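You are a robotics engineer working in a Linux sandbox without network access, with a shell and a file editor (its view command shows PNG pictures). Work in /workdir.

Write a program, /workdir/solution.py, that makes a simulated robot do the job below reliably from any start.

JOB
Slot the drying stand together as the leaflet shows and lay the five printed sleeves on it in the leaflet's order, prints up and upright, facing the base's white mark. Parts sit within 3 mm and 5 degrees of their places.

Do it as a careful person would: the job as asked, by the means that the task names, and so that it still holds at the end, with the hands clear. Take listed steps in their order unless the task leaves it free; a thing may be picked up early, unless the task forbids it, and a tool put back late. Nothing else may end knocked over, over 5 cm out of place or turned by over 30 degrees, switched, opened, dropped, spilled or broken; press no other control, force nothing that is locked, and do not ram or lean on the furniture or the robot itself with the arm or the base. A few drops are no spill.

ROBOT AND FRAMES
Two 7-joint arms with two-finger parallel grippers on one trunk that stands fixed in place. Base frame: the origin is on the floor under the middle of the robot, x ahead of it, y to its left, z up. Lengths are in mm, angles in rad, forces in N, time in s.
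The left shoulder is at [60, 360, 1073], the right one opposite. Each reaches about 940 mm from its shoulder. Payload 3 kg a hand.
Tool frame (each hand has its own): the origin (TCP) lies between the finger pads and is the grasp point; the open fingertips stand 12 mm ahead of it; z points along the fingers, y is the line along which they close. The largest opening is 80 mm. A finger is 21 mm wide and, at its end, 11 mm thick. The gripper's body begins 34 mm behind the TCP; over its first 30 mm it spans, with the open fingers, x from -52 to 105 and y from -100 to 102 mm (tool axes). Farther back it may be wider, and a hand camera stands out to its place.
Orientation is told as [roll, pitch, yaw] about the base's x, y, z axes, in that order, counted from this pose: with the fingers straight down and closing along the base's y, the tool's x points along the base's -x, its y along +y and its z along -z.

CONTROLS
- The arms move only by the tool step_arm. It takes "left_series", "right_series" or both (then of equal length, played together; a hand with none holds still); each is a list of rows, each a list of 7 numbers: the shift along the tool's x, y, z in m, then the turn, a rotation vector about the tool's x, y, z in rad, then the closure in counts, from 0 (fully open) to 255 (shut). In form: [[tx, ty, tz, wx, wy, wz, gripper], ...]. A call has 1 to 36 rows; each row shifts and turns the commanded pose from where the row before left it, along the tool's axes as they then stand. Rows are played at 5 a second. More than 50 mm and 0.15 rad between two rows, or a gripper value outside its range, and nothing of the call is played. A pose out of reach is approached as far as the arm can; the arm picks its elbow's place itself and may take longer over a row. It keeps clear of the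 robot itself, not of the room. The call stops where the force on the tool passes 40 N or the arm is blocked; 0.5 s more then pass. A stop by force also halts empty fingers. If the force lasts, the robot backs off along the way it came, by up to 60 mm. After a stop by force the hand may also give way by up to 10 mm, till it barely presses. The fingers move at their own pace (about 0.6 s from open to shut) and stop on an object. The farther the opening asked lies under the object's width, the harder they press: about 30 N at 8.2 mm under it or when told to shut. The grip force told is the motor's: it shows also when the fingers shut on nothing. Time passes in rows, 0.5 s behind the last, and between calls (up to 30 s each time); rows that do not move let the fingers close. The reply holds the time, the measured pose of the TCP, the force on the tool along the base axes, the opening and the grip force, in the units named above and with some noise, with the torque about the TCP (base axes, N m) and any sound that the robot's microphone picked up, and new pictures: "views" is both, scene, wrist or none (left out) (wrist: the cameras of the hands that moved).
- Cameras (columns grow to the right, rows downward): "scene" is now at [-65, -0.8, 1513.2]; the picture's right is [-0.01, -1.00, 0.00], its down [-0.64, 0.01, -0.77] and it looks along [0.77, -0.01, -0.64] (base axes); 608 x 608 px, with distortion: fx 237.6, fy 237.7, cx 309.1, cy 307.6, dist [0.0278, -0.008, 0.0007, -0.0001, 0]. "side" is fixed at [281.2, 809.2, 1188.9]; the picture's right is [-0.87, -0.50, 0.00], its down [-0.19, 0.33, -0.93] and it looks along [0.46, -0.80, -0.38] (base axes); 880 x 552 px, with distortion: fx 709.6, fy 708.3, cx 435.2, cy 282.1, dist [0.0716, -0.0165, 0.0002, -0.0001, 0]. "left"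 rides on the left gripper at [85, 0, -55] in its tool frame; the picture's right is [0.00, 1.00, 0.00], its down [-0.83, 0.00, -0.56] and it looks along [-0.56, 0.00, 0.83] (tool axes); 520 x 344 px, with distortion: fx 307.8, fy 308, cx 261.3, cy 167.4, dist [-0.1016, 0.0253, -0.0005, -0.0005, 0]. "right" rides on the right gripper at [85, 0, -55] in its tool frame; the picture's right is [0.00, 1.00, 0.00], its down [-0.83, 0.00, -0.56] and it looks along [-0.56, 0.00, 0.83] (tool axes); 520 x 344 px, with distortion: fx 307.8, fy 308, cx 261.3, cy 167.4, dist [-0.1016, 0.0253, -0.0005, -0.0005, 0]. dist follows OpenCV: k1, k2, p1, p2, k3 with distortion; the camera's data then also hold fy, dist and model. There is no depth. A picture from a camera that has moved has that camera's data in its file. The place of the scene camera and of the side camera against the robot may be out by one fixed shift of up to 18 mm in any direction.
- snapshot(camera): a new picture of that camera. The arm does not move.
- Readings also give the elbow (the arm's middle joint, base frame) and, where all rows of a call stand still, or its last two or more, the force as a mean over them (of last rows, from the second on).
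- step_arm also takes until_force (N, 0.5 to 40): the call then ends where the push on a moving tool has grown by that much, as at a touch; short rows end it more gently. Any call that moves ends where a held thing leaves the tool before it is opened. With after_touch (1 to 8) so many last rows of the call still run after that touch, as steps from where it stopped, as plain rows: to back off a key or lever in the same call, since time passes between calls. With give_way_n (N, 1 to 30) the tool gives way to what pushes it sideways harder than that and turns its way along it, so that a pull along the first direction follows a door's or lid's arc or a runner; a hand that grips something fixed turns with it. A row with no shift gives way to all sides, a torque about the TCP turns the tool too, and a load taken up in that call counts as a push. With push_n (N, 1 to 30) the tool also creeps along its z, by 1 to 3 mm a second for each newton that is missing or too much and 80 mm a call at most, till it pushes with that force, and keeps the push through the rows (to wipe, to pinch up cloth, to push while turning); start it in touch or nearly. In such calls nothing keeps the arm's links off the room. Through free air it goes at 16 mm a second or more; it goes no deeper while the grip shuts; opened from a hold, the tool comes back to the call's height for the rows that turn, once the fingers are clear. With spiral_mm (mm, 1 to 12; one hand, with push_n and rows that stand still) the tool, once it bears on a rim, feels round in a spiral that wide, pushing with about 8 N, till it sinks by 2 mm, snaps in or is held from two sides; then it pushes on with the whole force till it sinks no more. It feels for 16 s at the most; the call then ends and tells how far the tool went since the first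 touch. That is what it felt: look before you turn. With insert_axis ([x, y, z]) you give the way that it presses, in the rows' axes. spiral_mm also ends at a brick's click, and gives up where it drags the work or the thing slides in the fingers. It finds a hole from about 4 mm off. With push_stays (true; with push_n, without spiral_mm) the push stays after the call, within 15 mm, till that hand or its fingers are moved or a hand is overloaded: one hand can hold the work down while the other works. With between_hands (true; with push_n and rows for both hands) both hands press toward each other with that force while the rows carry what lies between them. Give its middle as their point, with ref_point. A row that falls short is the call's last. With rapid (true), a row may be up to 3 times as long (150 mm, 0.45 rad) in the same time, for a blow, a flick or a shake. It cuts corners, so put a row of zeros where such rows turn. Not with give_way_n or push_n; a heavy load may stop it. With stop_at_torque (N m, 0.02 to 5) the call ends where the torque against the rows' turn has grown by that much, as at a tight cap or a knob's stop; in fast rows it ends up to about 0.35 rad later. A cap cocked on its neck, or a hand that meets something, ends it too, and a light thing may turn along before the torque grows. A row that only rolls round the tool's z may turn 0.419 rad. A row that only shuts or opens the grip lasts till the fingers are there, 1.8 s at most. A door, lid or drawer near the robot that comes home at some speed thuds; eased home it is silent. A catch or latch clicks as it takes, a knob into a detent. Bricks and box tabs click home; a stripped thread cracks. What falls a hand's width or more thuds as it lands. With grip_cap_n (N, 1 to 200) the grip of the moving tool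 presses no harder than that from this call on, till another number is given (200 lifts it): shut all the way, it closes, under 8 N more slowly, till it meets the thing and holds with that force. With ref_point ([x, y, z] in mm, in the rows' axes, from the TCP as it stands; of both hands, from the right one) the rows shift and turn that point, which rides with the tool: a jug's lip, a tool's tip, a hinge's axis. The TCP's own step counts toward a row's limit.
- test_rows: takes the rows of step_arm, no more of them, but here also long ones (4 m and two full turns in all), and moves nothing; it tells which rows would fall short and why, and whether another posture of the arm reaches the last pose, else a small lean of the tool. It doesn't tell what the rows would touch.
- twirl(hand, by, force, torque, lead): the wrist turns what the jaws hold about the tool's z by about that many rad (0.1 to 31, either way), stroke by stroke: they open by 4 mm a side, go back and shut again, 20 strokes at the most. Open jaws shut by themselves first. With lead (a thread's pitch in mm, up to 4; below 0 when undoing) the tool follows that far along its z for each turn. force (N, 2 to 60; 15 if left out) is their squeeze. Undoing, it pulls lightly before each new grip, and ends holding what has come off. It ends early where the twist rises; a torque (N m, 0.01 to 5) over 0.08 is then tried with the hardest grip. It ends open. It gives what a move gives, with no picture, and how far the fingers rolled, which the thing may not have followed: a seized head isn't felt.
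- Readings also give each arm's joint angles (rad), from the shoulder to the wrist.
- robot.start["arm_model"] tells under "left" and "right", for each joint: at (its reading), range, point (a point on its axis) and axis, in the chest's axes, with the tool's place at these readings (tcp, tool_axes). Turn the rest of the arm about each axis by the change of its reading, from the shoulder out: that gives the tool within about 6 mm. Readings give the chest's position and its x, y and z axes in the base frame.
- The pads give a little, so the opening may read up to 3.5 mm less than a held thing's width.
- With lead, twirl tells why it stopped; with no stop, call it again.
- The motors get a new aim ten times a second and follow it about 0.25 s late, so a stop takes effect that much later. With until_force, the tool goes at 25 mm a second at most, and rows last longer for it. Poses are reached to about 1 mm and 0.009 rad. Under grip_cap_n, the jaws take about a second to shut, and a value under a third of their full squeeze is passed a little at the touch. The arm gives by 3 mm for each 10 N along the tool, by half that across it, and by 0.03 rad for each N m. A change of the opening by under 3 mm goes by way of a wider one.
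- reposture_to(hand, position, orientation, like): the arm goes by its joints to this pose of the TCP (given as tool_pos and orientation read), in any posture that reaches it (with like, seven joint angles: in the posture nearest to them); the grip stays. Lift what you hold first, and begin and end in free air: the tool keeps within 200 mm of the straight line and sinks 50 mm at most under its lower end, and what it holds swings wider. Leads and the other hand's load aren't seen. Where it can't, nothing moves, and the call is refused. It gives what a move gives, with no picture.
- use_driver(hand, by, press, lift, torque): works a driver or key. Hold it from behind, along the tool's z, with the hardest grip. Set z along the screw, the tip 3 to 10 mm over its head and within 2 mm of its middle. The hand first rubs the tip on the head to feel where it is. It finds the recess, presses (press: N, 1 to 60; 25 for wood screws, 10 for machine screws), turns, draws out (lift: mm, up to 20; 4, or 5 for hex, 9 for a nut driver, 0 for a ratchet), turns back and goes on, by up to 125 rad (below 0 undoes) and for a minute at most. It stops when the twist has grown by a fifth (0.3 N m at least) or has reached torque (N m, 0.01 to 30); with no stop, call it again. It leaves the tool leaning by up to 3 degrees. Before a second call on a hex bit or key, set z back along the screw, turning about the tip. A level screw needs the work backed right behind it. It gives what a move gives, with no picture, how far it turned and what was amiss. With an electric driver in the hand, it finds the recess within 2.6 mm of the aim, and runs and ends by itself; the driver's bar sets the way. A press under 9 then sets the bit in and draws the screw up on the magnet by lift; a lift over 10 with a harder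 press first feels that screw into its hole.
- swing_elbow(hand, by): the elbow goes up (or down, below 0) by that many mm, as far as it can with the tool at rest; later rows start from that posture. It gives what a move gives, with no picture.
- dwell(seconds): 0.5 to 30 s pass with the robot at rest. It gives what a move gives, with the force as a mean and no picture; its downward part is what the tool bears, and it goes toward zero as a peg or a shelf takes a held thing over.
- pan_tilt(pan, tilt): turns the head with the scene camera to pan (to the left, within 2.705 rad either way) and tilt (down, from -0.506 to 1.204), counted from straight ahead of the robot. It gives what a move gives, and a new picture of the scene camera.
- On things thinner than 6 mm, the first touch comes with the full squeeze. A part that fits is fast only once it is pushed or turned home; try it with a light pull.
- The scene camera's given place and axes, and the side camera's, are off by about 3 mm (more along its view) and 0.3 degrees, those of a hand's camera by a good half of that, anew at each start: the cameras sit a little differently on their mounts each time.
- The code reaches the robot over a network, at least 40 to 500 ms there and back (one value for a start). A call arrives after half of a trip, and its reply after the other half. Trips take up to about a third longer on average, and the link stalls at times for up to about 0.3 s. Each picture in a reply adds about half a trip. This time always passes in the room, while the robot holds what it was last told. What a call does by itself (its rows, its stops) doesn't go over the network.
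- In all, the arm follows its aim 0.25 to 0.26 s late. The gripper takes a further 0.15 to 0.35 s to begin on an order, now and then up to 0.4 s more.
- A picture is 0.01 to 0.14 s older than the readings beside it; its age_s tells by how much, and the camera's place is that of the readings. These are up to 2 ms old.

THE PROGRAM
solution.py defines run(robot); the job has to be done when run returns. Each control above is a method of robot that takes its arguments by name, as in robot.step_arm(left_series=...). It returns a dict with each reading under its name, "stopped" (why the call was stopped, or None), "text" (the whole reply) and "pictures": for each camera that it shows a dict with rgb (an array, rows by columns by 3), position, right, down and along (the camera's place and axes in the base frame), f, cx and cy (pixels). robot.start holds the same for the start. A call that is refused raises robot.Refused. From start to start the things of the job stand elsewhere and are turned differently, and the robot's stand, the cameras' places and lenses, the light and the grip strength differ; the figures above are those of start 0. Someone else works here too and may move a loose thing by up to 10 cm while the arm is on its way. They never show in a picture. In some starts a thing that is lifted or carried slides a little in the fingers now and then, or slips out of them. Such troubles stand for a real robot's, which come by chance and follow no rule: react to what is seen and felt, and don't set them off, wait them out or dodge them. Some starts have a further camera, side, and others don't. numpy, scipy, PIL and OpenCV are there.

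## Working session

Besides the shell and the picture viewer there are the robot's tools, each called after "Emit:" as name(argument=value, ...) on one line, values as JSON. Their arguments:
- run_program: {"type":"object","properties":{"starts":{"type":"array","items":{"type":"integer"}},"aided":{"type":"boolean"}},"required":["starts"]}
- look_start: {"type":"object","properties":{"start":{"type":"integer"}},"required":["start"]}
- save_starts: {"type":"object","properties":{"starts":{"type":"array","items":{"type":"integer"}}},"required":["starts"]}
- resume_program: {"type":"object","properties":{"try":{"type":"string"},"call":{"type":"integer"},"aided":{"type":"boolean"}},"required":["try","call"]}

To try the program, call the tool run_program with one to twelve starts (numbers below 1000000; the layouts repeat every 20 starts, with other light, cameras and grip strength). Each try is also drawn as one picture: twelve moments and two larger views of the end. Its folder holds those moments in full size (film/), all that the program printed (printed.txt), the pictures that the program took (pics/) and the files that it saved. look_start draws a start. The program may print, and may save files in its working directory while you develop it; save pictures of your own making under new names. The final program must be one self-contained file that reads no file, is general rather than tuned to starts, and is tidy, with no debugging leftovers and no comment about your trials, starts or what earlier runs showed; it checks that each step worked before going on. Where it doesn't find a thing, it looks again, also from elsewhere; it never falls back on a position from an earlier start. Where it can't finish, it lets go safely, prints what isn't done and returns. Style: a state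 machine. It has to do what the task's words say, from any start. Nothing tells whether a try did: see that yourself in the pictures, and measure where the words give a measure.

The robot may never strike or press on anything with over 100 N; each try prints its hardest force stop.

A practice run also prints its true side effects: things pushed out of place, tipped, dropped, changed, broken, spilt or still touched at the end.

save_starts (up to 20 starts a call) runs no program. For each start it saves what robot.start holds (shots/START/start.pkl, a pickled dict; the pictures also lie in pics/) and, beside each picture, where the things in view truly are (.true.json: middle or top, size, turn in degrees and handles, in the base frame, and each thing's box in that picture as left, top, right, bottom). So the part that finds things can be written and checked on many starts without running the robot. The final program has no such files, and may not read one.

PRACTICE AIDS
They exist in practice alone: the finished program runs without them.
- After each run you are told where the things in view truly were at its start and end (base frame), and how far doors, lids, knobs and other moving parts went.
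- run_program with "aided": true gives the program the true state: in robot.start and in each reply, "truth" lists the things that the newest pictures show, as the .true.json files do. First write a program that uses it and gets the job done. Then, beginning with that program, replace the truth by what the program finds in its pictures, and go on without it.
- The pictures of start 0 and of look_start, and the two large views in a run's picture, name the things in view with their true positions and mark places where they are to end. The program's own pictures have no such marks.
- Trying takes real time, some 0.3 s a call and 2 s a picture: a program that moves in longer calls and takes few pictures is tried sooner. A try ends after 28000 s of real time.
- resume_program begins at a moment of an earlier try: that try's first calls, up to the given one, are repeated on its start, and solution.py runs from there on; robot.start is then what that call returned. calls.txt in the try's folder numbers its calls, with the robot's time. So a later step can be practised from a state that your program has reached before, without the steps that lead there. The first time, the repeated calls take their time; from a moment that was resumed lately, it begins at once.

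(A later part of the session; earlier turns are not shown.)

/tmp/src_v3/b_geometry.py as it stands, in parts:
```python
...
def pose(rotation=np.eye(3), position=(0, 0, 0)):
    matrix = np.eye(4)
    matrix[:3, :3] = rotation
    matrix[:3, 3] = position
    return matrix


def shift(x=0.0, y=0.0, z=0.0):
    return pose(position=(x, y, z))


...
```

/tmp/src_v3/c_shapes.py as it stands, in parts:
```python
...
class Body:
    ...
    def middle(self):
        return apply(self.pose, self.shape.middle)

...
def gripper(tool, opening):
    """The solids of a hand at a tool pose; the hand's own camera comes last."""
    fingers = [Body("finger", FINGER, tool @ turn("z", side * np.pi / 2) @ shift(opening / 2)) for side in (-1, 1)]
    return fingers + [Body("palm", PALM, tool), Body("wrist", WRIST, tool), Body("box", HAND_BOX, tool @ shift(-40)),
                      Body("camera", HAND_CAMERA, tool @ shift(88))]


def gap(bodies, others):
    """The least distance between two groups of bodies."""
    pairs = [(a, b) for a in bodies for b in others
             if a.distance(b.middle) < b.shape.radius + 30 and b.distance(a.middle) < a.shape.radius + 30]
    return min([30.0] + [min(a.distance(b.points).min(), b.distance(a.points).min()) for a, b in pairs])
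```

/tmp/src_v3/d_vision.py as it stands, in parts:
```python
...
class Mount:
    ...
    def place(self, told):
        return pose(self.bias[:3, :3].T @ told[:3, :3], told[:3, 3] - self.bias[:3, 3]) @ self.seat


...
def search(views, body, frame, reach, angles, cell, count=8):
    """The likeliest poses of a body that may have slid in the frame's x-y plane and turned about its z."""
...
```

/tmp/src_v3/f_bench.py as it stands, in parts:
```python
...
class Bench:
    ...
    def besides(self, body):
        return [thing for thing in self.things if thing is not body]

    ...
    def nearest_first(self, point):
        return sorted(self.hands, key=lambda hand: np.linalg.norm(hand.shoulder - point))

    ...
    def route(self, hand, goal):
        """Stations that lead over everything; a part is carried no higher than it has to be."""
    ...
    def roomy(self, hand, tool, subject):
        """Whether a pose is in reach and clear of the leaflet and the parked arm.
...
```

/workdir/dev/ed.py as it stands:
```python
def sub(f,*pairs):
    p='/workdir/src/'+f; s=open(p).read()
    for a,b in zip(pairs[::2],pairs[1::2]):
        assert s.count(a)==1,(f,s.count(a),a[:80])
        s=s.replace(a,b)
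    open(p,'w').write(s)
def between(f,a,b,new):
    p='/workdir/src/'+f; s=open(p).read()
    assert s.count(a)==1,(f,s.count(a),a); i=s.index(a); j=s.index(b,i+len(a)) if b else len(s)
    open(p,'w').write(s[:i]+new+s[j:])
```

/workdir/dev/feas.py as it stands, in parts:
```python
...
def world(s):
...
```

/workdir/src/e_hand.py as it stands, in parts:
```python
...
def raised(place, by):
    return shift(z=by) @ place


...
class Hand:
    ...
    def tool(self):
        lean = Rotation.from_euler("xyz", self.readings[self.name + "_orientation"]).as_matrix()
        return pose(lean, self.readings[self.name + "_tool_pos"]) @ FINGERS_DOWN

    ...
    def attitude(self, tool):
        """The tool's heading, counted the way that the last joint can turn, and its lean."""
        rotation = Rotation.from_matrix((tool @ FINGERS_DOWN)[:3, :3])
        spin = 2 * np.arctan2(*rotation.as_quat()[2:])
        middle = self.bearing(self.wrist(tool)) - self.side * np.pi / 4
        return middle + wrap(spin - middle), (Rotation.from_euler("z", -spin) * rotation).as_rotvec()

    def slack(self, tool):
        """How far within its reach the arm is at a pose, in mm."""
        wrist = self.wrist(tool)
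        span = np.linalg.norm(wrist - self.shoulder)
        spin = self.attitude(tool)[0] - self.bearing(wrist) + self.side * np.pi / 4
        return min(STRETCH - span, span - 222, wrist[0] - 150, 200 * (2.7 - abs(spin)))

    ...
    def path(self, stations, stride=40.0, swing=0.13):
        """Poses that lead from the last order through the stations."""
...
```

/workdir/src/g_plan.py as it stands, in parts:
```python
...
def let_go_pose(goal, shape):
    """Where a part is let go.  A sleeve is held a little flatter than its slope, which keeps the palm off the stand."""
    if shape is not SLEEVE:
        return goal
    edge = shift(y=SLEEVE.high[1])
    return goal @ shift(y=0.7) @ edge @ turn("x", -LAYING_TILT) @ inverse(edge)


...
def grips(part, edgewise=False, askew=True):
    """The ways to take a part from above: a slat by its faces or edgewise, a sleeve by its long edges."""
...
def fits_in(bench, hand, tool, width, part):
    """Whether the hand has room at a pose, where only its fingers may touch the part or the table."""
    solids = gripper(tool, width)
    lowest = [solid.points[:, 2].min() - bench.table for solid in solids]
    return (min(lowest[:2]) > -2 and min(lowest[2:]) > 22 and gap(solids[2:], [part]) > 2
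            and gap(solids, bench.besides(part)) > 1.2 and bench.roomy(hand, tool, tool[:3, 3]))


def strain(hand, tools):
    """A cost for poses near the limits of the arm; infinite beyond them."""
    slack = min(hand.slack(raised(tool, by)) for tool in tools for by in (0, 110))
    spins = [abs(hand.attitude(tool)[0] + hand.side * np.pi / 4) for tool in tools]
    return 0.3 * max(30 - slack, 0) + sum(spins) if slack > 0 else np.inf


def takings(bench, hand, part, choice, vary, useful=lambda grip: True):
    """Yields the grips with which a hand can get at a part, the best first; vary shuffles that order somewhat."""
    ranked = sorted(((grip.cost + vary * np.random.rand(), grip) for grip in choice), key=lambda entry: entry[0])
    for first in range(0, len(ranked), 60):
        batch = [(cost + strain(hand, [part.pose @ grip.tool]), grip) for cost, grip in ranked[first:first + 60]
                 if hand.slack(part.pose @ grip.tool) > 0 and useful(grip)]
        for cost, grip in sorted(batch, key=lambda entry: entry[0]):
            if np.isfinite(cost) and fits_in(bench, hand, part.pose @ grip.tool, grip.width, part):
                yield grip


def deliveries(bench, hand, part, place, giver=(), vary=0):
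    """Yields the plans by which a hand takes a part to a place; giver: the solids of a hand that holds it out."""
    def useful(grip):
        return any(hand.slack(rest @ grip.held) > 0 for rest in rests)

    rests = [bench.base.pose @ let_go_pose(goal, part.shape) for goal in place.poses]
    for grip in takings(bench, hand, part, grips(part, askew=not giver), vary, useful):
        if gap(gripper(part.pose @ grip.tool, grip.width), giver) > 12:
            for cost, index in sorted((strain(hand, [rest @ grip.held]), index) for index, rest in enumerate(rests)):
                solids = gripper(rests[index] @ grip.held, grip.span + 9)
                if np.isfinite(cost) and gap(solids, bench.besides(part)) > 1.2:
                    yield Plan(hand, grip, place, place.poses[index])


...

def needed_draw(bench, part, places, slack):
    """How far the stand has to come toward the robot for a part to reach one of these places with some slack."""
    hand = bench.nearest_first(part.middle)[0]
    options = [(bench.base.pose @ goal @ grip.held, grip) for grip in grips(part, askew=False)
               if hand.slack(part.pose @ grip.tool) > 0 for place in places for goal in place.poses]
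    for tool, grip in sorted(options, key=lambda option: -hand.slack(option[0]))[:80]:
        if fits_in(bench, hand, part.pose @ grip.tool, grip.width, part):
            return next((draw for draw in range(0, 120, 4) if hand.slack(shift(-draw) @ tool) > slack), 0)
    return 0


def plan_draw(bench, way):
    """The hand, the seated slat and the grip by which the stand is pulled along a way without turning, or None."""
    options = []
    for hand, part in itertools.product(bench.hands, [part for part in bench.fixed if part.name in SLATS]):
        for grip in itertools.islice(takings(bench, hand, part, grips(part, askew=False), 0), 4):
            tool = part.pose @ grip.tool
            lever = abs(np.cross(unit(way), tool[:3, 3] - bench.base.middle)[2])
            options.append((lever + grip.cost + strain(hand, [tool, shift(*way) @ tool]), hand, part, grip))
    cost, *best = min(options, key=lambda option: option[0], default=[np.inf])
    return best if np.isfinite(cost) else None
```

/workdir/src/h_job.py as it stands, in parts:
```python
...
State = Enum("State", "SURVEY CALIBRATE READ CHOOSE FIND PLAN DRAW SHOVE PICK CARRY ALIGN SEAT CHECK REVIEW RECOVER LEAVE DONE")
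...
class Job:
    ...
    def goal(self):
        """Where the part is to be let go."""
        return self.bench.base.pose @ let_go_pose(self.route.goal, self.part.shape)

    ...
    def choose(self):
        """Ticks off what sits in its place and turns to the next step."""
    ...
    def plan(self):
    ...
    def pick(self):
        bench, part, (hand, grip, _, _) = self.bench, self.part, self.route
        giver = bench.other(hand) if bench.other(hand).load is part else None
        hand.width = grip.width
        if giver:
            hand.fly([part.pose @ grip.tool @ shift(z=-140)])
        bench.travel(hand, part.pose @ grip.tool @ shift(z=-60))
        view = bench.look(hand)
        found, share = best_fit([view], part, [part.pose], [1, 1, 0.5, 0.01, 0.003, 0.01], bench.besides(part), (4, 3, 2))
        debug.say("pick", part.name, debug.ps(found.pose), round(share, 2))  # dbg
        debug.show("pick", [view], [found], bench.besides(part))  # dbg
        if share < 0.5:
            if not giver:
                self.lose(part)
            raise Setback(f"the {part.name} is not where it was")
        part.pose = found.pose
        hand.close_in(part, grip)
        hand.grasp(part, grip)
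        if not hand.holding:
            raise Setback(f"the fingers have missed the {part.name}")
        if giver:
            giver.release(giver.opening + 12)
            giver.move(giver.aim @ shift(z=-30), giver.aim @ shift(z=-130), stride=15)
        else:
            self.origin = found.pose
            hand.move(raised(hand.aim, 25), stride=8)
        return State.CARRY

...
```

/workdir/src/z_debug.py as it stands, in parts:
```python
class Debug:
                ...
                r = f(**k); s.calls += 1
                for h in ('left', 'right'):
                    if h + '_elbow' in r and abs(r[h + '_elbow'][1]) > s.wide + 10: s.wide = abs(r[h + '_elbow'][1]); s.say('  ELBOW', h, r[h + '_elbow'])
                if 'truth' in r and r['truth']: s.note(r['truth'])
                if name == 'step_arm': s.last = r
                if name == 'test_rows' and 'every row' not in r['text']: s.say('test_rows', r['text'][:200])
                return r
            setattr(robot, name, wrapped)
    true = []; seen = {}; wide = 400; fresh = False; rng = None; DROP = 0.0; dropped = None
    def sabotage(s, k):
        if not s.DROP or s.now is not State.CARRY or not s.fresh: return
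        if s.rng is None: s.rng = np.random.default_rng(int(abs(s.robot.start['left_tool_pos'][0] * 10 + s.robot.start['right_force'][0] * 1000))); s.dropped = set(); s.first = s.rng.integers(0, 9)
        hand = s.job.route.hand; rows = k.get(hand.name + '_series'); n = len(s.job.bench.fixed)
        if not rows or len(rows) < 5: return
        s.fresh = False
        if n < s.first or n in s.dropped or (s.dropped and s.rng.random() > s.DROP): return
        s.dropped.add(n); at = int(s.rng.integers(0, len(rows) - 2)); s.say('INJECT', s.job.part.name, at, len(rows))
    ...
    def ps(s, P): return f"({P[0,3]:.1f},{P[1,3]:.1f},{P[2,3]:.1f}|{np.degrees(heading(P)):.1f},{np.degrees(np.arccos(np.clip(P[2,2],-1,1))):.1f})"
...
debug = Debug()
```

```bash
cd /workdir; cat > /tmp/d0.py <<'E'
import sys; sys.path.insert(0,'dev')
from feas import *
job,b=world(0); h=b.hands[0]
for name,k in (('rail',4),('guard',6)):
    part=min([p for p in b.loose if p.name==name],key=lambda p:p.middle[1]); place=job.places[k]
    b.loose=[p for p in b.loose if p is part or p.name!='bearer']
    o=[(b.base.pose@goal@g.held,g) for g in grips(part,askew=False) if h.slack(part.pose@g.tool)>0 for goal in place.poses]
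    o.sort(key=lambda x:-h.slack(x[0]))
    for t,g in o[:14]:
        T=part.pose@g.tool
        print(name,round(h.slack(t),1),round(h.slack(raised(t,110)),1),'pick',round(h.slack(T)),round(h.slack(raised(T,110))),g.tool[0,3].round(),np.degrees(np.arcsin(g.tool[0,2])).round(),g.overlap,g.tool[0,0].round(1),fits_in(b,h,T,g.width,part),round(gap(gripper(T,g.width)[2:],[part]),1),round(gap(gripper(T,g.width),b.besides(part)),1),b.roomy(h,T,T[:3,3]))
E
python3 /tmp/d0.py
```

```text
rail -10.2 -13.1 pick 22 23 68.0 0.0 12 -1.0 True 30.0 6.6 True
rail -10.2 -13.1 pick 22 23 68.0 -0.0 12 1.0 True 30.0 6.6 True
rail -10.4 -12.7 pick 21 23 68.0 0.0 16 -1.0 True 29.9 4.9 True
rail -10.4 -12.7 pick 21 23 68.0 -0.0 16 1.0 True 30.0 4.9 True
rail -10.6 -12.4 pick 21 23 68.0 0.0 19 -1.0 True 26.9 3.6 True
rail -10.6 -12.4 pick 21 23 68.0 -0.0 19 1.0 True 27.0 3.6 True
rail -10.7 -12.1 pick 21 24 68.0 0.0 22 -1.0 True 23.9 2.5 True
rail -10.7 -12.1 pick 21 24 68.0 -0.0 22 1.0 True 24.0 2.5 True
rail -11.2 -12.1 pick 20 19 18.0 -14.0 12 -1.0 True 20.5 6.5 True
rail -11.2 -12.1 pick 20 19 18.0 -14.0 12 1.0 True 18.5 6.5 True
rail -11.4 -11.8 pick 20 19 18.0 -14.0 16 1.0 True 14.5 4.7 True
rail -11.4 -11.8 pick 20 19 18.0 -14.0 16 -1.0 True 17.0 4.7 True
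rail -11.7 -11.6 pick 20 20 18.0 -14.0 19 -1.0 True 14.0 3.3 True
rail -11.7 -11.6 pick 20 20 18.0 -14.0 19 1.0 True 11.4 3.3 True
guard -45.4 -42.0 pick 240 217 -75.0 35.0 12 -0.8 True 14.0 3.1 True
guard -45.4 -42.0 pick 61 61 -75.0 35.0 12 0.8 True 4.0 3.1 True
guard -45.8 -41.9 pick 241 217 -75.0 35.0 16 -0.8 True 9.8 1.6 True
guard -45.8 -41.9 pick 61 61 -75.0 35.0 16 0.8 False 1.0 1.6 True
guard -46.1 -41.8 pick 61 61 -75.0 35.0 19 0.8 False -1.5 0.0 True
guard -46.1 -41.8 pick 242 217 -75.0 35.0 19 -0.8 False 6.9 0.0 True
guard -46.5 -41.7 pick 243 218 -75.0 35.0 22 -0.8 False 4.0 -1.1 True
guard -46.5 -41.7 pick 61 61 -75.0 35.0 22 0.8 False -4.0 -1.1 True
guard -47.7 -46.2 pick 238 231 -75.0 28.0 12 -0.9 True 18.8 4.0 True
guard -47.7 -46.2 pick 61 61 -75.0 28.0 12 0.9 True 9.5 4.0 True
guard -48.0 -44.5 pick 232 231 -60.0 35.0 12 -0.8 True 10.1 3.1 True
guard -48.0 -44.5 pick 61 61 -60.0 35.0 12 0.8 False -2.0 3.1 True
guard -48.1 -46.0 pick 237 231 -75.0 28.0 16 -0.9 True 14.8 2.1 True
guard -48.1 -46.0 pick 61 61 -75.0 28.0 16 0.9 True 6.0 2.1 True
```

```bash
cd /workdir; python3 - <<'E'
import sys; sys.path.insert(0,'dev')
from ed import *
between('g_plan.py','def needed_draw(','def plan_draw(','''def needed_draw(bench, part, places, slack):
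    """How far the stand has to come toward the robot for a part to reach one of these places with some slack."""
    hand = bench.nearest_first(part.middle)[0]
    options = [(bench.base.pose @ let_go_pose(goal, part.shape) @ grip.held, grip) for grip in grips(part, askew=False)
               if leeway(hand, part.pose @ grip.tool) > 0 for place in places for goal in place.poses]
    for tool, grip in sorted(options, key=lambda option: -leeway(hand, option[0]))[:80]:
        if fits_in(bench, hand, part.pose @ grip.tool, grip.width, part) and lets_go(bench, tool, grip, part):
            return next((draw for draw in range(0, 120, 4) if leeway(hand, shift(-draw) @ tool) > slack), 0)
    return 0


''')
between('g_plan.py','def strain(','def takings(','''def lets_go(bench, tool, grip, part):
    """Whether the hand has room to open at a pose."""
    return gap(gripper(tool, grip.span + 9), bench.besides(part)) > 1.2


def leeway(hand, tool):
    """The arm's slack at a pose and on the way down to it."""
    return min(hand.slack(tool), hand.slack(raised(tool, 110)))


def strain(hand, tools):
    """A cost for poses near the limits of the arm; infinite beyond them."""
    slack = min(leeway(hand, tool) for tool in tools)
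    spins = [abs(hand.attitude(tool)[0] + hand.side * np.pi / 4) for tool in tools]
    return 0.3 * max(30 - slack, 0) + sum(spins) if slack > 0 else np.inf


''')
sub('g_plan.py','''                solids = gripper(rests[index] @ grip.held, grip.span + 9)
                if np.isfinite(cost) and gap(solids, bench.besides(part)) > 1.2:
''','''                if np.isfinite(cost) and lets_go(bench, rests[index] @ grip.held, grip, part):
''')
sub('z_debug.py','DROP = 0.0','DROP = 0.0')
E
python3 dev/feas.py 0 4 5 6 7 8 9 10 11 12 13 14 15 16 17 19| cut -c1-600; python3 dev/build.py
```

```text
0 26s l-30/0/0:6 l0/0/0:27 l0/0/0:63 l18/-0/0:100 shove rail [-30.  -0.  -0.] l68/-14/0:3 l0/0/0:147 draw56 right bearer [730.  -9. 793.] l-75/21/0:1 draw-56.0 right bearer [674.  -9. 793.] r16/-0/0:8 r16/-0/0:34 shove orange [-70.   4.   0.] shove purple [-70.   4.   0.] r16/-0/0:58 r16/-0/0:78 r16/-0/0:96
4 1s l0/0/0:38 l0/0/0:129 l0/0/0:218 l18/0/0:84 l18/0/0:141 l0/0/0:66 l0/0/0:175 r16/-0/0:9 r16/-0/0:50 r16/-0/0:90 r16/-0/0:129 r16/-0/0:167
5 1s l0/0/0:210 l0/0/0:189 l0/0/0:107 l18/0/0:238 l18/0/0:170 l0/0/0:223 l0/0/0:134 r16/-0/0:146 r16/-0/0:181 r16/-0/0:213 r16/14/0:169 r16/-0/0:126
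6 1s l-60/0/0:2 l0/0/0:68 l0/0/0:154 l18/0/0:21 l18/0/0:85 l-15/0/0:12 l0/0/0:123 r16/-0/0:51 r16/-0/0:94 r16/-0/0:136 r16/-0/0:177 r16/-0/0:216
7 1s l0/0/0:33 l0/0/0:114 l0/0/0:190 l18/0/0:59 l18/0/0:142 l0/0/0:29 l0/0/0:189 r16/-0/0:165 r16/-0/0:208 r16/-0/0:235 r16/-0/0:194 r16/-0/0:155
8 1s l0/0/0:53 l0/0/0:135 l0/0/0:212 l18/0/0:81 l18/0/0:162 l0/0/0:51 l0/0/0:208 r16/-0/0:187 r16/-0/0:229 r16/-0/0:216 r16/-0/0:178 r16/-0/0:141
9 1s l0/0/0:123 l0/0/0:194 l0/0/0:192 l18/0/0:134 l18/0/0:233 l0/0/0:95 l0/0/0:200 r16/-0/0:233 r16/-0/0:210 r16/-0/0:168 r16/-0/0:128 r16/-0/0:91
10 1s l0/0/0:121 l0/0/0:215 l0/0/0:179 l18/0/0:176 l18/0/0:221 l0/0/0:162 l0/0/0:237 r16/-0/0:46 r16/-0/0:82 r16/-0/0:116 r16/-0/0:147 r16/-0/0:177
11 1s l0/0/0:134 l0/0/0:221 l0/0/0:184 l18/0/0:170 l18/0/0:241 l0/0/0:145 l0/0/0:205 r16/-0/0:97 r16/-0/0:137 r16/-0/0:175 r16/-0/0:212 r16/-0/0:195
12 1s l0/0/0:128 l0/0/0:221 l0/0/0:175 l18/0/0:180 l18/0/0:228 l0/0/0:164 l0/0/0:228 r16/-0/0:42 r16/-0/0:79 r16/-0/0:114 r16/-0/0:147 r16/-0/0:177
13 1s l0/0/0:96 l0/0/0:174 l0/0/0:240 l18/0/0:118 l18/0/0:206 l0/0/0:84 l0/0/0:232 r16/-0/0:163 r16/-0/0:206 r16/-0/0:238 r16/-0/0:198 r16/-0/0:159
14 1s l0/0/0:124 l0/0/0:208 l0/0/0:201 l18/0/0:154 l18/0/0:233 l0/0/0:125 l0/0/0:210 r16/-0/0:197 r16/-0/0:236 r16/-0/0:214 r16/14/0:192 r16/-0/0:144
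15 1s l0/0/0:192 l0/0/0:212 l0/0/0:138 l18/0/0:219 l18/0/0:185 l0/0/0:188 l0/0/0:140 r16/-0/0:185 r16/-0/0:223 r16/-0/0:206 r16/21/0:161 r16/-0/0:117
16 1s l0/0/0:203 l0/0/0:201 l0/0/0:127 l18/0/0:231 l18/0/0:174 l0/0/0:200 l0/0/0:131 r16/-0/0:192 r16/-0/0:228 r16/-0/0:196 r16/21/0:152 r16/-0/0:108
17 1s l0/0/0:166 l0/0/0:231 l0/0/0:146 l18/0/0:208 l18/0/0:215 l0/0/0:185 l0/0/0:179 r16/-0/0:125 r16/-0/0:161 r16/-0/0:194 r16/-0/0:206 r16/-0/0:162
19 1s l0/0/0:196 l0/0/0:202 l0/0/0:119 l18/0/0:236 l18/0/0:184 l0/0/0:211 l0/0/0:148 r16/-0/0:146 r16/-0/0:181 r16/-0/0:213 r16/-0/0:178 r16/-0/0:134
1835 lines
```

```bash
cd /workdir; cat > /tmp/d0.py <<'E'
import sys; sys.path.insert(0,'dev')
from feas import *
job,b=world(0); h=b.hands[0]
for _ in range(60):
    st=job.choose()
    if st is State.CHOOSE: continue
    st=job.plan()
    if st is not State.PICK: break
    job.part.pose=b.base.pose@job.route.goal
part=job.part; print(st,debug.ps(part.pose),[debug.ps(b.base.pose@p.poses[0]) for p in job.step])
o=[(b.base.pose@goal@g.held,g) for g in grips(part,askew=False) if leeway(h,part.pose@g.tool)>0 for p in job.step for goal in p.poses]
o.sort(key=lambda x:-leeway(h,x[0]))
for t,g in o[:8]:
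    T=part.pose@g.tool
    print(round(h.slack(t),1),round(h.slack(raised(t,110)),1),'pick',round(h.slack(T)),round(h.slack(raised(T,110))),g.tool[0,3].round(),np.degrees(np.arcsin(g.tool[0,2])).round(),g.overlap,g.tool[0,0].round(1),fits_in(b,h,T,g.width,part),lets_go(b,t,g,part))
print(needed_draw(b,part,job.step,8))
E
python3 /tmp/d0.py
```

```text
State.SHOVE (762.0,346.0,747.8|0.0,0.0) ['(799.8,-13.9,775.0|86.0,0.0)']
-11.7 -11.6 pick 21 21 18.0 -14.0 19 -1.0 True True
-11.7 -11.6 pick 21 21 18.0 -14.0 19 1.0 True True
-11.4 -11.8 pick 21 21 18.0 -14.0 16 1.0 True True
-11.4 -11.8 pick 21 21 18.0 -14.0 16 -1.0 True True
-11.9 -11.3 pick 21 21 18.0 -14.0 22 -1.0 False True
-11.9 -11.3 pick 21 21 18.0 -14.0 22 1.0 False True
-11.2 -12.1 pick 22 21 18.0 -14.0 12 1.0 True True
-11.2 -12.1 pick 22 21 18.0 -14.0 12 -1.0 True True
0
```

```bash
cd /workdir; python3 - <<'E'
import sys; sys.path.insert(0,'dev')
from ed import *
between('g_plan.py','    for tool, grip in sorted(options, key=lambda option: -leeway(hand, option[0]))[:80]:','def plan_draw(','''    tools = [tool for tool, grip in sorted(options, key=lambda option: -leeway(hand, option[0]))[:60]
             if fits_in(bench, hand, part.pose @ grip.tool, grip.width, part) and lets_go(bench, tool, grip, part)]
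    return next((draw for draw in range(0, 120, 4) if any(leeway(hand, shift(-draw) @ tool) > slack for tool in tools)), 0)


''')
E
python3 dev/feas.py 0 | cut -c1-600; python3 dev/build.py
```

```text
0 32s l-30/0/0:6 l0/0/0:27 l0/0/0:63 l18/-0/0:100 draw24 right bearer [730.  -9. 793.] l18/-7/0:3 l0/0/0:167 draw32 left bearer [706.  -9. 793.] l-75/21/0:1 draw-56.0 right bearer [674.  -9. 793.] r16/-0/0:8 r16/-0/0:34 shove orange [-70.   4.   0.] shove purple [-70.   4.   0.] r16/-0/0:58 r16/-0/0:78 r16/-0/0:96
1834 lines
```

Emit:
run_program(starts=[20,23,30], aided=true)

```text
start 20: the program ran to its end; ended at 954 s after 441 calls; force stops 0; side effects: none; picture: runs/018_start20/film.png
truly, at the start (base frame, mm): stand base middle [730.0, -9.0, 753.0], turned -4.0 degrees; cross bearer middle [762.0, 274.0, 772.0], turned 0.0 degrees; cross bearer middle [762.0, 238.0, 772.0], turned 0.0 degrees; cross bearer middle [762.0, 202.0, 772.0], turned 0.0 degrees; toothed rail middle [762.0, 346.0, 776.0], turned 0.0 degrees; side guard middle [762.0, 418.0, 776.0], turned 0.0 degrees; toothed rail middle [762.0, 310.0, 776.0], turned 0.0 degrees; side guard middle [762.0, 382.0, 776.0], turned 0.0 degrees; orange printed sleeve middle [842.0, -330.0, 759.0], turned -93.0 degrees; green printed sleeve middle [639.0, -318.0, 759.0], turned -93.0 degrees; purple printed sleeve middle [910.0, -333.0, 759.0], turned -93.0 degrees; red printed sleeve middle [775.0, -326.0, 759.0], turned -93.0 degrees; blue printed sleeve middle [707.0, -322.0, 759.0], turned -93.0 degrees; green t-shirt middle [798.0, 638.0, 766.0]; sleeve board middle [775.0, -326.0, 749.0], turned -93.0 degrees
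truly, at the end (base frame, mm): stand base middle [725.0, -9.0, 753.0], turned -4.0 degrees; cross bearer middle [730.0, 91.0, 779.0], turned -4.0 degrees; cross bearer middle [725.0, -9.0, 779.0], turned -4.0 degrees; cross bearer middle [718.0, -109.0, 779.0], turned -4.0 degrees; toothed rail middle [794.0, -13.0, 803.0], turned 86.0 degrees; side guard middle [857.0, -17.0, 803.0], turned -93.0 degrees; toothed rail middle [655.0, -5.0, 803.0], turned 86.0 degrees; side guard middle [592.0, -1.0, 803.0], turned -93.0 degrees; orange printed sleeve middle [718.0, -105.0, 821.0], turned -4.0 degrees; green printed sleeve middle [722.0, -56.0, 821.0], turned -4.0 degrees; purple printed sleeve middle [725.0, -6.0, 821.0], turned -4.0 degrees; red printed sleeve middle [729.0, 44.0, 821.0], turned -4.0 degrees; blue printed sleeve middle [732.0, 94.0, 821.0], turned -4.0 degrees
all done

start 23: the program ran to its end; ended at 732 s after 253 calls; force stops 0; side effects: none; picture: runs/018_start23/film.png
truly, at the start (base frame, mm): stand base middle [598.0, -50.0, 753.0], turned -91.0 degrees; cross bearer middle [621.0, 224.0, 772.0], turned 0.0 degrees; cross bearer middle [621.0, 188.0, 772.0], turned 0.0 degrees; cross bearer middle [620.0, 152.0, 772.0], turned 0.0 degrees; toothed rail middle [621.0, 296.0, 776.0], turned 0.0 degrees; side guard middle [621.0, 368.0, 776.0], turned 0.0 degrees; toothed rail middle [621.0, 260.0, 776.0], turned 0.0 degrees; side guard middle [621.0, 332.0, 776.0], turned 0.0 degrees; orange printed sleeve middle [682.0, -378.0, 759.0], turned -87.0 degrees; green printed sleeve middle [478.0, -390.0, 759.0], turned -87.0 degrees; purple printed sleeve middle [750.0, -375.0, 759.0], turned -87.0 degrees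; red printed sleeve middle [614.0, -382.0, 759.0], turned -87.0 degrees; blue printed sleeve middle [546.0, -386.0, 759.0], turned -87.0 degrees; sleeve board middle [614.0, -382.0, 749.0], turned -87.0 degrees; slat board middle [621.0, 260.0, 749.0], turned -90.0 degrees; leaflet middle [928.0, -23.0, 873.0], turned -92.0 degrees
truly, at the end (base frame, mm): stand base middle [598.0, -50.0, 753.0], turned -91.0 degrees; cross bearer middle [498.0, -49.0, 779.0], turned -91.0 degrees; cross bearer middle [598.0, -50.0, 779.0], turned -91.0 degrees; cross bearer middle [698.0, -52.0, 779.0], turned -91.0 degrees; toothed rail middle [619.0, 311.0, 778.0], turned 0.0 degrees; side guard middle [621.0, 368.0, 776.0], turned 0.0 degrees; toothed rail middle [596.0, -120.0, 803.0], turned -1.0 degrees; side guard middle [621.0, 334.0, 776.0], turned 0.0 degrees; orange printed sleeve middle [682.0, -378.0, 759.0], turned -87.0 degrees; green printed sleeve middle [478.0, -390.0, 759.0], turned -87.0 degrees; purple printed sleeve middle [750.0, -375.0, 759.0], turned -87.0 degrees; red printed sleeve middle [614.0, -382.0, 759.0], turned -87.0 degrees; blue printed sleeve middle [546.0, -386.0, 759.0], turned -87.0 degrees; sleeve board middle [614.0, -382.0, 749.0], turned -87.0 degrees
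carry: the rail has left the fingers
find: no rail is to be seen
plan: the rail cannot be taken to its place
plan: the rail cannot be taken to its place
plan: the rail cannot be taken to its place
plan: the rail cannot be taken to its place
plan: the rail cannot be taken to its place
plan: the rail cannot be taken to its place
plan: the rail cannot be taken to its place
plan: the rail cannot be taken to its place
plan: the rail cannot be taken to its place
plan: the rail cannot be taken to its place
not done: rail, guard, guard, blue, red, purple, green, orange

start 30: the program ran to its end; ended at 782 s after 406 calls; force stops 0; side effects: none; picture: runs/018_start30/film.png
truly, at the start (base frame, mm): stand base middle [595.0, 147.0, 753.0], turned -92.0 degrees; cross bearer middle [603.0, 422.0, 772.0], turned -1.0 degrees; cross bearer middle [602.0, 386.0, 772.0], turned -1.0 degrees; cross bearer middle [602.0, 350.0, 772.0], turned -1.0 degrees; toothed rail middle [604.0, 494.0, 776.0], turned -1.0 degrees; side guard middle [605.0, 566.0, 776.0], turned -1.0 degrees; toothed rail middle [603.0, 458.0, 776.0], turned -1.0 degrees; side guard middle [605.0, 530.0, 776.0], turned -1.0 degrees; orange printed sleeve middle [702.0, -182.0, 759.0], turned -95.0 degrees; green printed sleeve middle [499.0, -162.0, 759.0], turned -95.0 degrees; purple printed sleeve middle [769.0, -188.0, 759.0], turned -95.0 degrees; red printed sleeve middle [634.0, -175.0, 759.0], turned -95.0 degrees; blue printed sleeve middle [566.0, -169.0, 759.0], turned -95.0 degrees; slat board middle [603.0, 458.0, 749.0], turned -91.0 degrees; sleeve board middle [634.0, -175.0, 749.0], turned -95.0 degrees
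truly, at the end (base frame, mm): stand base middle [591.0, 148.0, 753.0], turned -92.0 degrees; cross bearer middle [491.0, 151.0, 779.0], turned -91.0 degrees; cross bearer middle [591.0, 148.0, 779.0], turned -91.0 degrees; cross bearer middle [691.0, 145.0, 779.0], turned -91.0 degrees; toothed rail middle [593.0, 218.0, 803.0], turned -2.0 degrees; side guard middle [594.0, 281.0, 803.0], turned -2.0 degrees; toothed rail middle [590.0, 78.0, 803.0], turned -2.0 degrees; side guard middle [588.0, 15.0, 803.0], turned -2.0 degrees; orange printed sleeve middle [495.0, 150.0, 821.0], turned -91.0 degrees; green printed sleeve middle [545.0, 149.0, 821.0], turned -91.0 degrees; purple printed sleeve middle [595.0, 149.0, 821.0], turned -91.0 degrees; red printed sleeve middle [644.0, 145.0, 821.0], turned -91.0 degrees; blue printed sleeve middle [694.0, 144.0, 821.0], turned -91.0 degrees; slat board middle [603.0, 456.0, 749.0], turned -91.0 degrees
pick: the rail is not where it was
pick: the rail is not where it was
all done
```

```bash
cd /workdir; cat > dev/lg.py <<'E'
import sys,re
# lg.py run_start [from_call to_call] [-a]
d=sys.argv[1]; a=[int(x) for x in sys.argv[2:] if x!='-a']; lo,hi=(a+[0,10**6])[:2] if len(a)==2 else (0,10**6)
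n=0
for l in open(f'/workdir/runs/{d}/log.txt'):
    m=re.search(r'call=(\d+)|^     #(\d+)',l)
    if m: n=int(m.group(1) or m.group(2))
    if not lo<=n<=hi: continue
    if l.startswith('     #') and '-a' not in sys.argv and 'stopped' not in l: continue
    if 'best_fit' in l and '-a' not in sys.argv: continue
    print(re.sub(r' wall=\d+| t: \d.*|; the commanded pose is now.*','',l.rstrip())[:230])
E
grep -n "SETBACK\|ELBOW\|NEW.*\(base\|board\)" runs/018_start30/log.txt | cut -c1-150; grep -n "SETBACK\|ELBOW" runs/018_start2[03]/log.txt | cut -c1-150 | head -8; grep -B12 -m1 "SETBACK" runs/018_start30/log.txt | cut -c1-200; grep -B8 -A70 -m1 "SETBACK" runs/018_start23/log.txt | grep -v "    #\|best_fit" | cut -c1-200
```

```text
140:     NEW 85 stand base [592.0, 148.0, 753.0] -91.0 0
172:     NEW 98 slat board [603.0, 455.0, 749.0] -91.0 0
222:   SETBACK the rail is not where it was
224:     ELBOW left [253.6, 410.2, 1331.9]
302:   SETBACK the rail is not where it was
330:     ELBOW left [271.6, 421.1, 1313.2]
385:     ELBOW left [279.2, 436.5, 1301.2]
runs/018_start20/log.txt:259:     ELBOW left [70.3, 426.5, 1393.4]
runs/018_start23/log.txt:296:   SETBACK the rail has left the fingers
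runs/018_start23/log.txt:366:   SETBACK no rail is to be seen
runs/018_start23/log.txt:389:   SETBACK the rail cannot be taken to its place
runs/018_start23/log.txt:396:   SETBACK the rail cannot be taken to its place
runs/018_start23/log.txt:403:   SETBACK the rail cannot be taken to its place
runs/018_start23/log.txt:410:   SETBACK the rail cannot be taken to its place
runs/018_start23/log.txt:417:   SETBACK the rail cannot be taken to its place
     best_fit bearer 2 [('(492.7,151.4,756.0|88.4,2.0)', 0.88), ('(492.8,151.4,756.1|88.4,2.1)', 0.87)]
   check bearer [0.09 -0.40 0.40|-2.02 0.05 -0.13] 0.88
CHOOSE bearer call=115 t=247.1 wall=276
CHOOSE rail call=115 t=247.1 wall=276
PLAN rail call=115 t=247.1 wall=276
     #116 right n=10 to [ 320. -380. 1080.] err [ 1.9  0.5 -0.6] [ 0.69 -0.   -0.11] F[0.5, -0.3, -0.3] open 80.1 g0.1    
   plan rail left  grip [17.7  0.  45. ] [[-1.0, 0.0, -0.0], [0.0, 0.0, -1.0]] 15 slack [220, 178]
PICK rail call=117 t=250.9 wall=279
     #118 left n=17 to [621.6 457.7 853.7] err [ 3.6  0.5 -1.6] [-0.02  0.11  0.2 ] F[0.1, 0.9, -0.2] open 15.3 g0.1    
     #119 left n=1 to [625.2 458.2 852.1] err [-0.3 -0.2 -0.3] [ 0.  0. -0.] F[-0.2, -0.7, 0.5] open 15.3 g0.0    
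     best_fit rail 1 [('(604.1,456.0,748.7|-0.9,0.1)', 0.33)]
   pick rail (604.1,456.0,748.7|-0.9,0.1) 0.33
   SETBACK the rail is not where it was
     NEW 162 toothed rail [621.0, 296.0, 798.0] 0.0 0
CARRY rail call=162 t=309.0 wall=329
     NEW 163 toothed rail [619.0, 311.0, 778.0] 0.0 39
   SETBACK the rail has left the fingers
RECOVER rail call=163 t=311.4 wall=332
CHOOSE rail call=166 t=315.4 wall=335
FIND rail call=166 t=315.4 wall=335
   stand (598.1,-50.8,767.4|-91.0,0.0) 0.83
   sought rail (619.0,293.1,757.0|-0.3,40.2) 0.89
   truth sought toothed rail [619.0, 311.0, 778.0] 0.0 39 mine [619.  311.  778.2] (619.0,293.1,757.0|-0.3,40.2)
   stand (598.2,-50.6,767.4|-91.0,0.0) 0.81
   sought rail (619.0,293.1,757.3|-0.3,40.2) 0.89
   truth sought toothed rail [619.0, 311.0, 778.0] 0.0 39 mine [619.1 311.  778.5] (619.0,293.1,757.3|-0.3,40.2)
   stand (598.1,-50.8,767.4|-91.0,0.0) 0.89
   sought rail (619.0,292.8,757.4|-0.2,41.1) 0.9
   truth sought toothed rail [619.0, 311.0, 778.0] 0.0 39 mine [619.1 311.1 778.3] (619.0,292.8,757.4|-0.2,41.1)
   hints rail [[631.0, 351.0, 776.0], [427.0, 255.0, 776.0], [436.0, -45.0, 776.0], [598.0, -222.0, 776.0]]
   inspect [('guard', '(621.6,366.9,748.5|-0.3,0.4)', 0.85), ('guard', '(621.4,335.6,748.5|-0.3,1.0)', 0.62)]
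   inspect [('guard', '(611.0,336.1,747.9|-0.3,0.5)', 0.57), ('guard', '(570.6,367.9,747.9|179.7,0.4)', 0.38), ('guard', '(599.6,313.1,749.3|179.1,2.9)', 0.4), ('guard', '(570.0,140.6,749.8|178.6,1.3)
   inspect [('rail', '(449.3,-27.8,746.0|-90.2,2.3)', 0.23)]
   SETBACK no rail is to be seen
```

```bash
cd /workdir; python3 dev/lg.py 018_start30 78 101 -a | cut -c1-200; python3 dev/lg.py 018_start23 205 215
```

```text
     #78 right n=1 to [436.7  -9.9 979.4] err [ 0.  -0.3  0. ] [ 0.08 -0.08 -0.11] F[0.1, -0.3, -0.1] open 80.1 g0.0
     #79 left n=1 to [595.9 147.5 833.3] err [-0.  -0.2  0. ] [ 0.    0.11 -0.4 ] F[0.5, -1.0, -0.9] open 8.4 g27.2
     best_fit bearer 11 [('(596.0,147.9,795.9|88.6,0.4)', 0.84), ('(595.9,147.6,795.4|88.6,0.4)', 0.83), ('(596.0,147.8,796.3|88.6,0.5)', 0.83)]
     best_fit bearer 5 [('(596.2,147.9,796.2|88.6,0.8)', 0.83), ('(596.3,151.3,796.3|88.6,0.8)', 0.53), ('(596.1,144.6,796.3|88.6,0.8)', 0.52)]
   held bearer moved [-0.03 -0.39 0.33|-0.83 -0.16 0.15] 0.83 [[0.89, 223.58], [0.8, 63.0]]
   truth held cross bearer [596.0, 148.0, 819.0] -92.0 0 mine [595.9 147.8 820. ] (596.2,147.9,796.2|88.6,0.8)
     best_fit stand 1 [('(594.5,147.2,767.1|-91.5,0.0)', 0.75)]
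   stand (594.5,147.2,767.1|-91.5,0.0) 0.75
SEAT bearer call=79 t=170.3
     NEW 80 cross bearer [593.0, 147.0, 793.0] -92.0 1
     #80 left n=6 to [594.7 146.8 808.2] err [-1.9  0.1 -1.2] [-0.24 -0.14 -0.41] F[0.3, -0.9, -0.7] open 8.4 g27.5 {'until_force': 5}
     #81 left n=1 to [594.7 146.8 807.2] err [-1.   0.1 -0.4] [-0.24 -0.14 -0.41] F[-0.9, 0.4, -1.4] open 8.4 g27.2
     #82 left n=1 to [594.7 146.8 807.2] err [0.1 0.  0.4] [0.29 0.36 0.11] F[-0.8, 0.0, -0.4] open 8.4 g26.8
     #83 left n=1 to [594.7 146.8 807.2] err [0.3 0.  0.3] [-0.01 -0.03  0.11] F[0.0, 0.3, -1.3] open 8.4 g27.0
   over [0.02 -0.36 14.78|-0.03 0.01 0.11]
     NEW 84 cross bearer [595.0, 147.0, 789.0] -92.0 1
     #84 left n=6 to [594.7 146.8 790.2] err [ 0.7 -0.4 13.3] [-0.01  0.09  0.11] F[-0.6, -0.7, -1.1] open 8.4 g27.0 {'until_force': 8} stopped in row 3 (left hand): the force on the tool changed by a
   down [-0.37 -0.70 10.78|0.09 0.01 0.11]
     NEW 85 stand base [592.0, 148.0, 753.0] -91.0 0
     NEW 85 cross bearer [592.0, 148.0, 779.0] -91.0 1
     #85 left n=3 to [595.4 146.4 803.5] err [ -3.8   1.3 -10.7] [ 0.02 -1.83  0.41] F[0.2, -0.2, 0.6] open 8.4 g26.7 {'push_n': 10, 'spiral_mm': 2.5, 'insert_axis': [0.0029999955000021496, 0.01599924
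   spiral [0.88 1.95 0.10|-1.75 -0.05 0.51]
     #86 left n=3 to [591.6 147.7 792.8] err [-0. -0.  0.] [ 0.  0. -0.] F[0.0, 0.3, -0.4] open 15.3 g0.1
     #87 left n=3 to [591.2 147.8 817.8] err [-0.5 -0.6 -0.4] [ 0.  0. -0.] F[0.0, 0.0, 0.6] open 15.3 g0.1
CHECK bearer call=87 t=194.8
     #88 left n=3 to [591.  147.5 902.6] err [-1.1  0.5  0.2] [-0.05  0.23  0.11] F[0.1, -0.2, -0.5] open 79.9 g0.0
     #89 right n=1 to [436.7  -9.9 979.4] err [ 0.  -0.2  0. ] [ 0.08 -0.08 -0.11] F[0.4, 1.0, 0.8] open 80.1 g0.0
     #90 left n=1 to [589.9 148.  902.8] err [-0.1 -0.5  0. ] [ 0.  0. -0.] F[-0.3, 0.1, 0.2] open 79.9 g0.0
     best_fit stand 1 [('(592.4,147.8,767.1|-91.4,0.0)', 0.79)]
   stand (592.4,147.8,767.1|-91.4,0.0) 0.79
     best_fit bearer 2 [('(594.1,148.1,756.0|88.7,2.4)', 0.88), ('(594.4,148.1,756.0|88.7,2.8)', 0.88)]
   check bearer [0.31 -0.66 0.32|-2.39 0.05 0.06] 0.88
CHOOSE bearer call=90 t=197.7
CHOOSE bearer call=90 t=197.7
PLAN bearer call=90 t=197.7
     #91 right n=11 to [ 320. -380. 1080.] err [-1.1 -0.9 -0.9] [ 0.23 -0.17  0.11] F[-0.2, 1.0, 0.3] open 80.1 g0.0
   plan bearer left  grip [ 0.   0.  37.5] [[1.0, -0.0, -0.0], [-0.0, 0.0, -1.0]] 15 slack [242, 177]
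PICK bearer call=92 t=202.4
     #93 left n=18 to [603.2 421.7 845.7] err [ 1.8 -0.1 -1.4] [-0.01 -0.24  0.02] F[0.1, 0.2, 1.2] open 15.0 g0.3
     #94 left n=1 to [605.  421.6 844.3] err [-0.3  0.1 -0.3] [ 0. -0. -0.] F[0.0, -0.3, 1.1] open 15.0 g0.1
     best_fit bearer 1 [('(602.6,422.2,748.2|179.2,0.1)', 0.88)]
   pick bearer (602.6,422.2,748.2|179.2,0.1) 0.88
     #95 left n=3 to [602.5 422.2 811.7] err [-0.1  2.   0.5] [ 0.18 -0.05  0.04] F[0.0, -0.3, -0.4] open 15.0 g0.0
     #96 left n=1 to [602.5 422.2 811.7] err [-0.1 -0.3  0.6] [ 0.18 -0.17  0.04] F[0.5, -0.5, 0.1] open 15.0 g0.1
     #97 left n=9 to [602.5 422.2 785.7] err [-0.5 -3.   0.7] [ 0.18 -0.05  0.04] F[-1.4, 0.7, 0.0] open 15.0 g0.2 {'until_force': 5}
     NEW 98 cross bearer [603.0, 419.0, 772.0] -1.0 0
     NEW 98 toothed rail [604.0, 491.0, 776.0] -1.0 0
     NEW 98 side guard [605.0, 563.0, 776.0] -1.0 0
     NEW 98 toothed rail [603.0, 455.0, 776.0] -1.0 0
     NEW 98 side guard [605.0, 527.0, 776.0] -1.0 1
     NEW 98 slat board [603.0, 455.0, 749.0] -91.0 0
     #98 left n=3 to [602.3 420.9 786. ] err [-0.3 -1.7  0.2] [-0.41 -0.02  0.02] F[0.2, 0.7, 0.5] open 8.5 g27.4
     NEW 99 cross bearer [603.0, 421.0, 796.0] -1.0 0
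     #99 left n=4 to [602.3 420.9 811. ] err [-0.3  0.4 -0.1] [-0.42 -0.14  0.02] F[-0.2, 0.1, -0.9] open 8.5 g25.9
CARRY bearer call=99 t=215.2
     NEW 100 cross bearer [492.0, 153.0, 823.0] -91.0 0
     #100 left n=17 to [492.5 150.7 835.1] err [-0.8  2.7  2.2] [-0.11  0.    0.03] F[-0.1, 1.0, -0.6] open 8.5 g26.7
   inspect [('rail', '(449.3,-27.8,746.0|-90.2,2.3)', 0.23)]
   SETBACK no rail is to be seen
RECOVER rail call=211 t=460.1
CHOOSE rail call=214 t=470.0
FIND rail call=214 t=470.0
```

```bash
cd /workdir; ls runs/018_start23/*seek* runs/018_start30/*pick*
```

```text
runs/018_start23/d0174_seek.jpg
runs/018_start23/d0174_seek.pkl
runs/018_start23/d0182_seek.jpg
runs/018_start23/d0182_seek.pkl
runs/018_start23/d0190_seek.jpg
runs/018_start23/d0190_seek.pkl
runs/018_start23/d0223_seek.jpg
runs/018_start23/d0223_seek.pkl
runs/018_start30/d0046_pick.jpg
runs/018_start30/d0070_pick.jpg
runs/018_start30/d0094_pick.jpg
runs/018_start30/d0119_pick.jpg
runs/018_start30/d0133_pick.jpg
runs/018_start30/d0159_pick.jpg
runs/018_start30/d0173_pick.jpg
runs/018_start30/d0197_pick.jpg
runs/018_start30/d0225_pick.jpg
runs/018_start30/d0262_pick.jpg
runs/018_start30/d0288_pick.jpg
runs/018_start30/d0317_pick.jpg
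runs/018_start30/d0343_pick.jpg
runs/018_start30/d0371_pick.jpg
```

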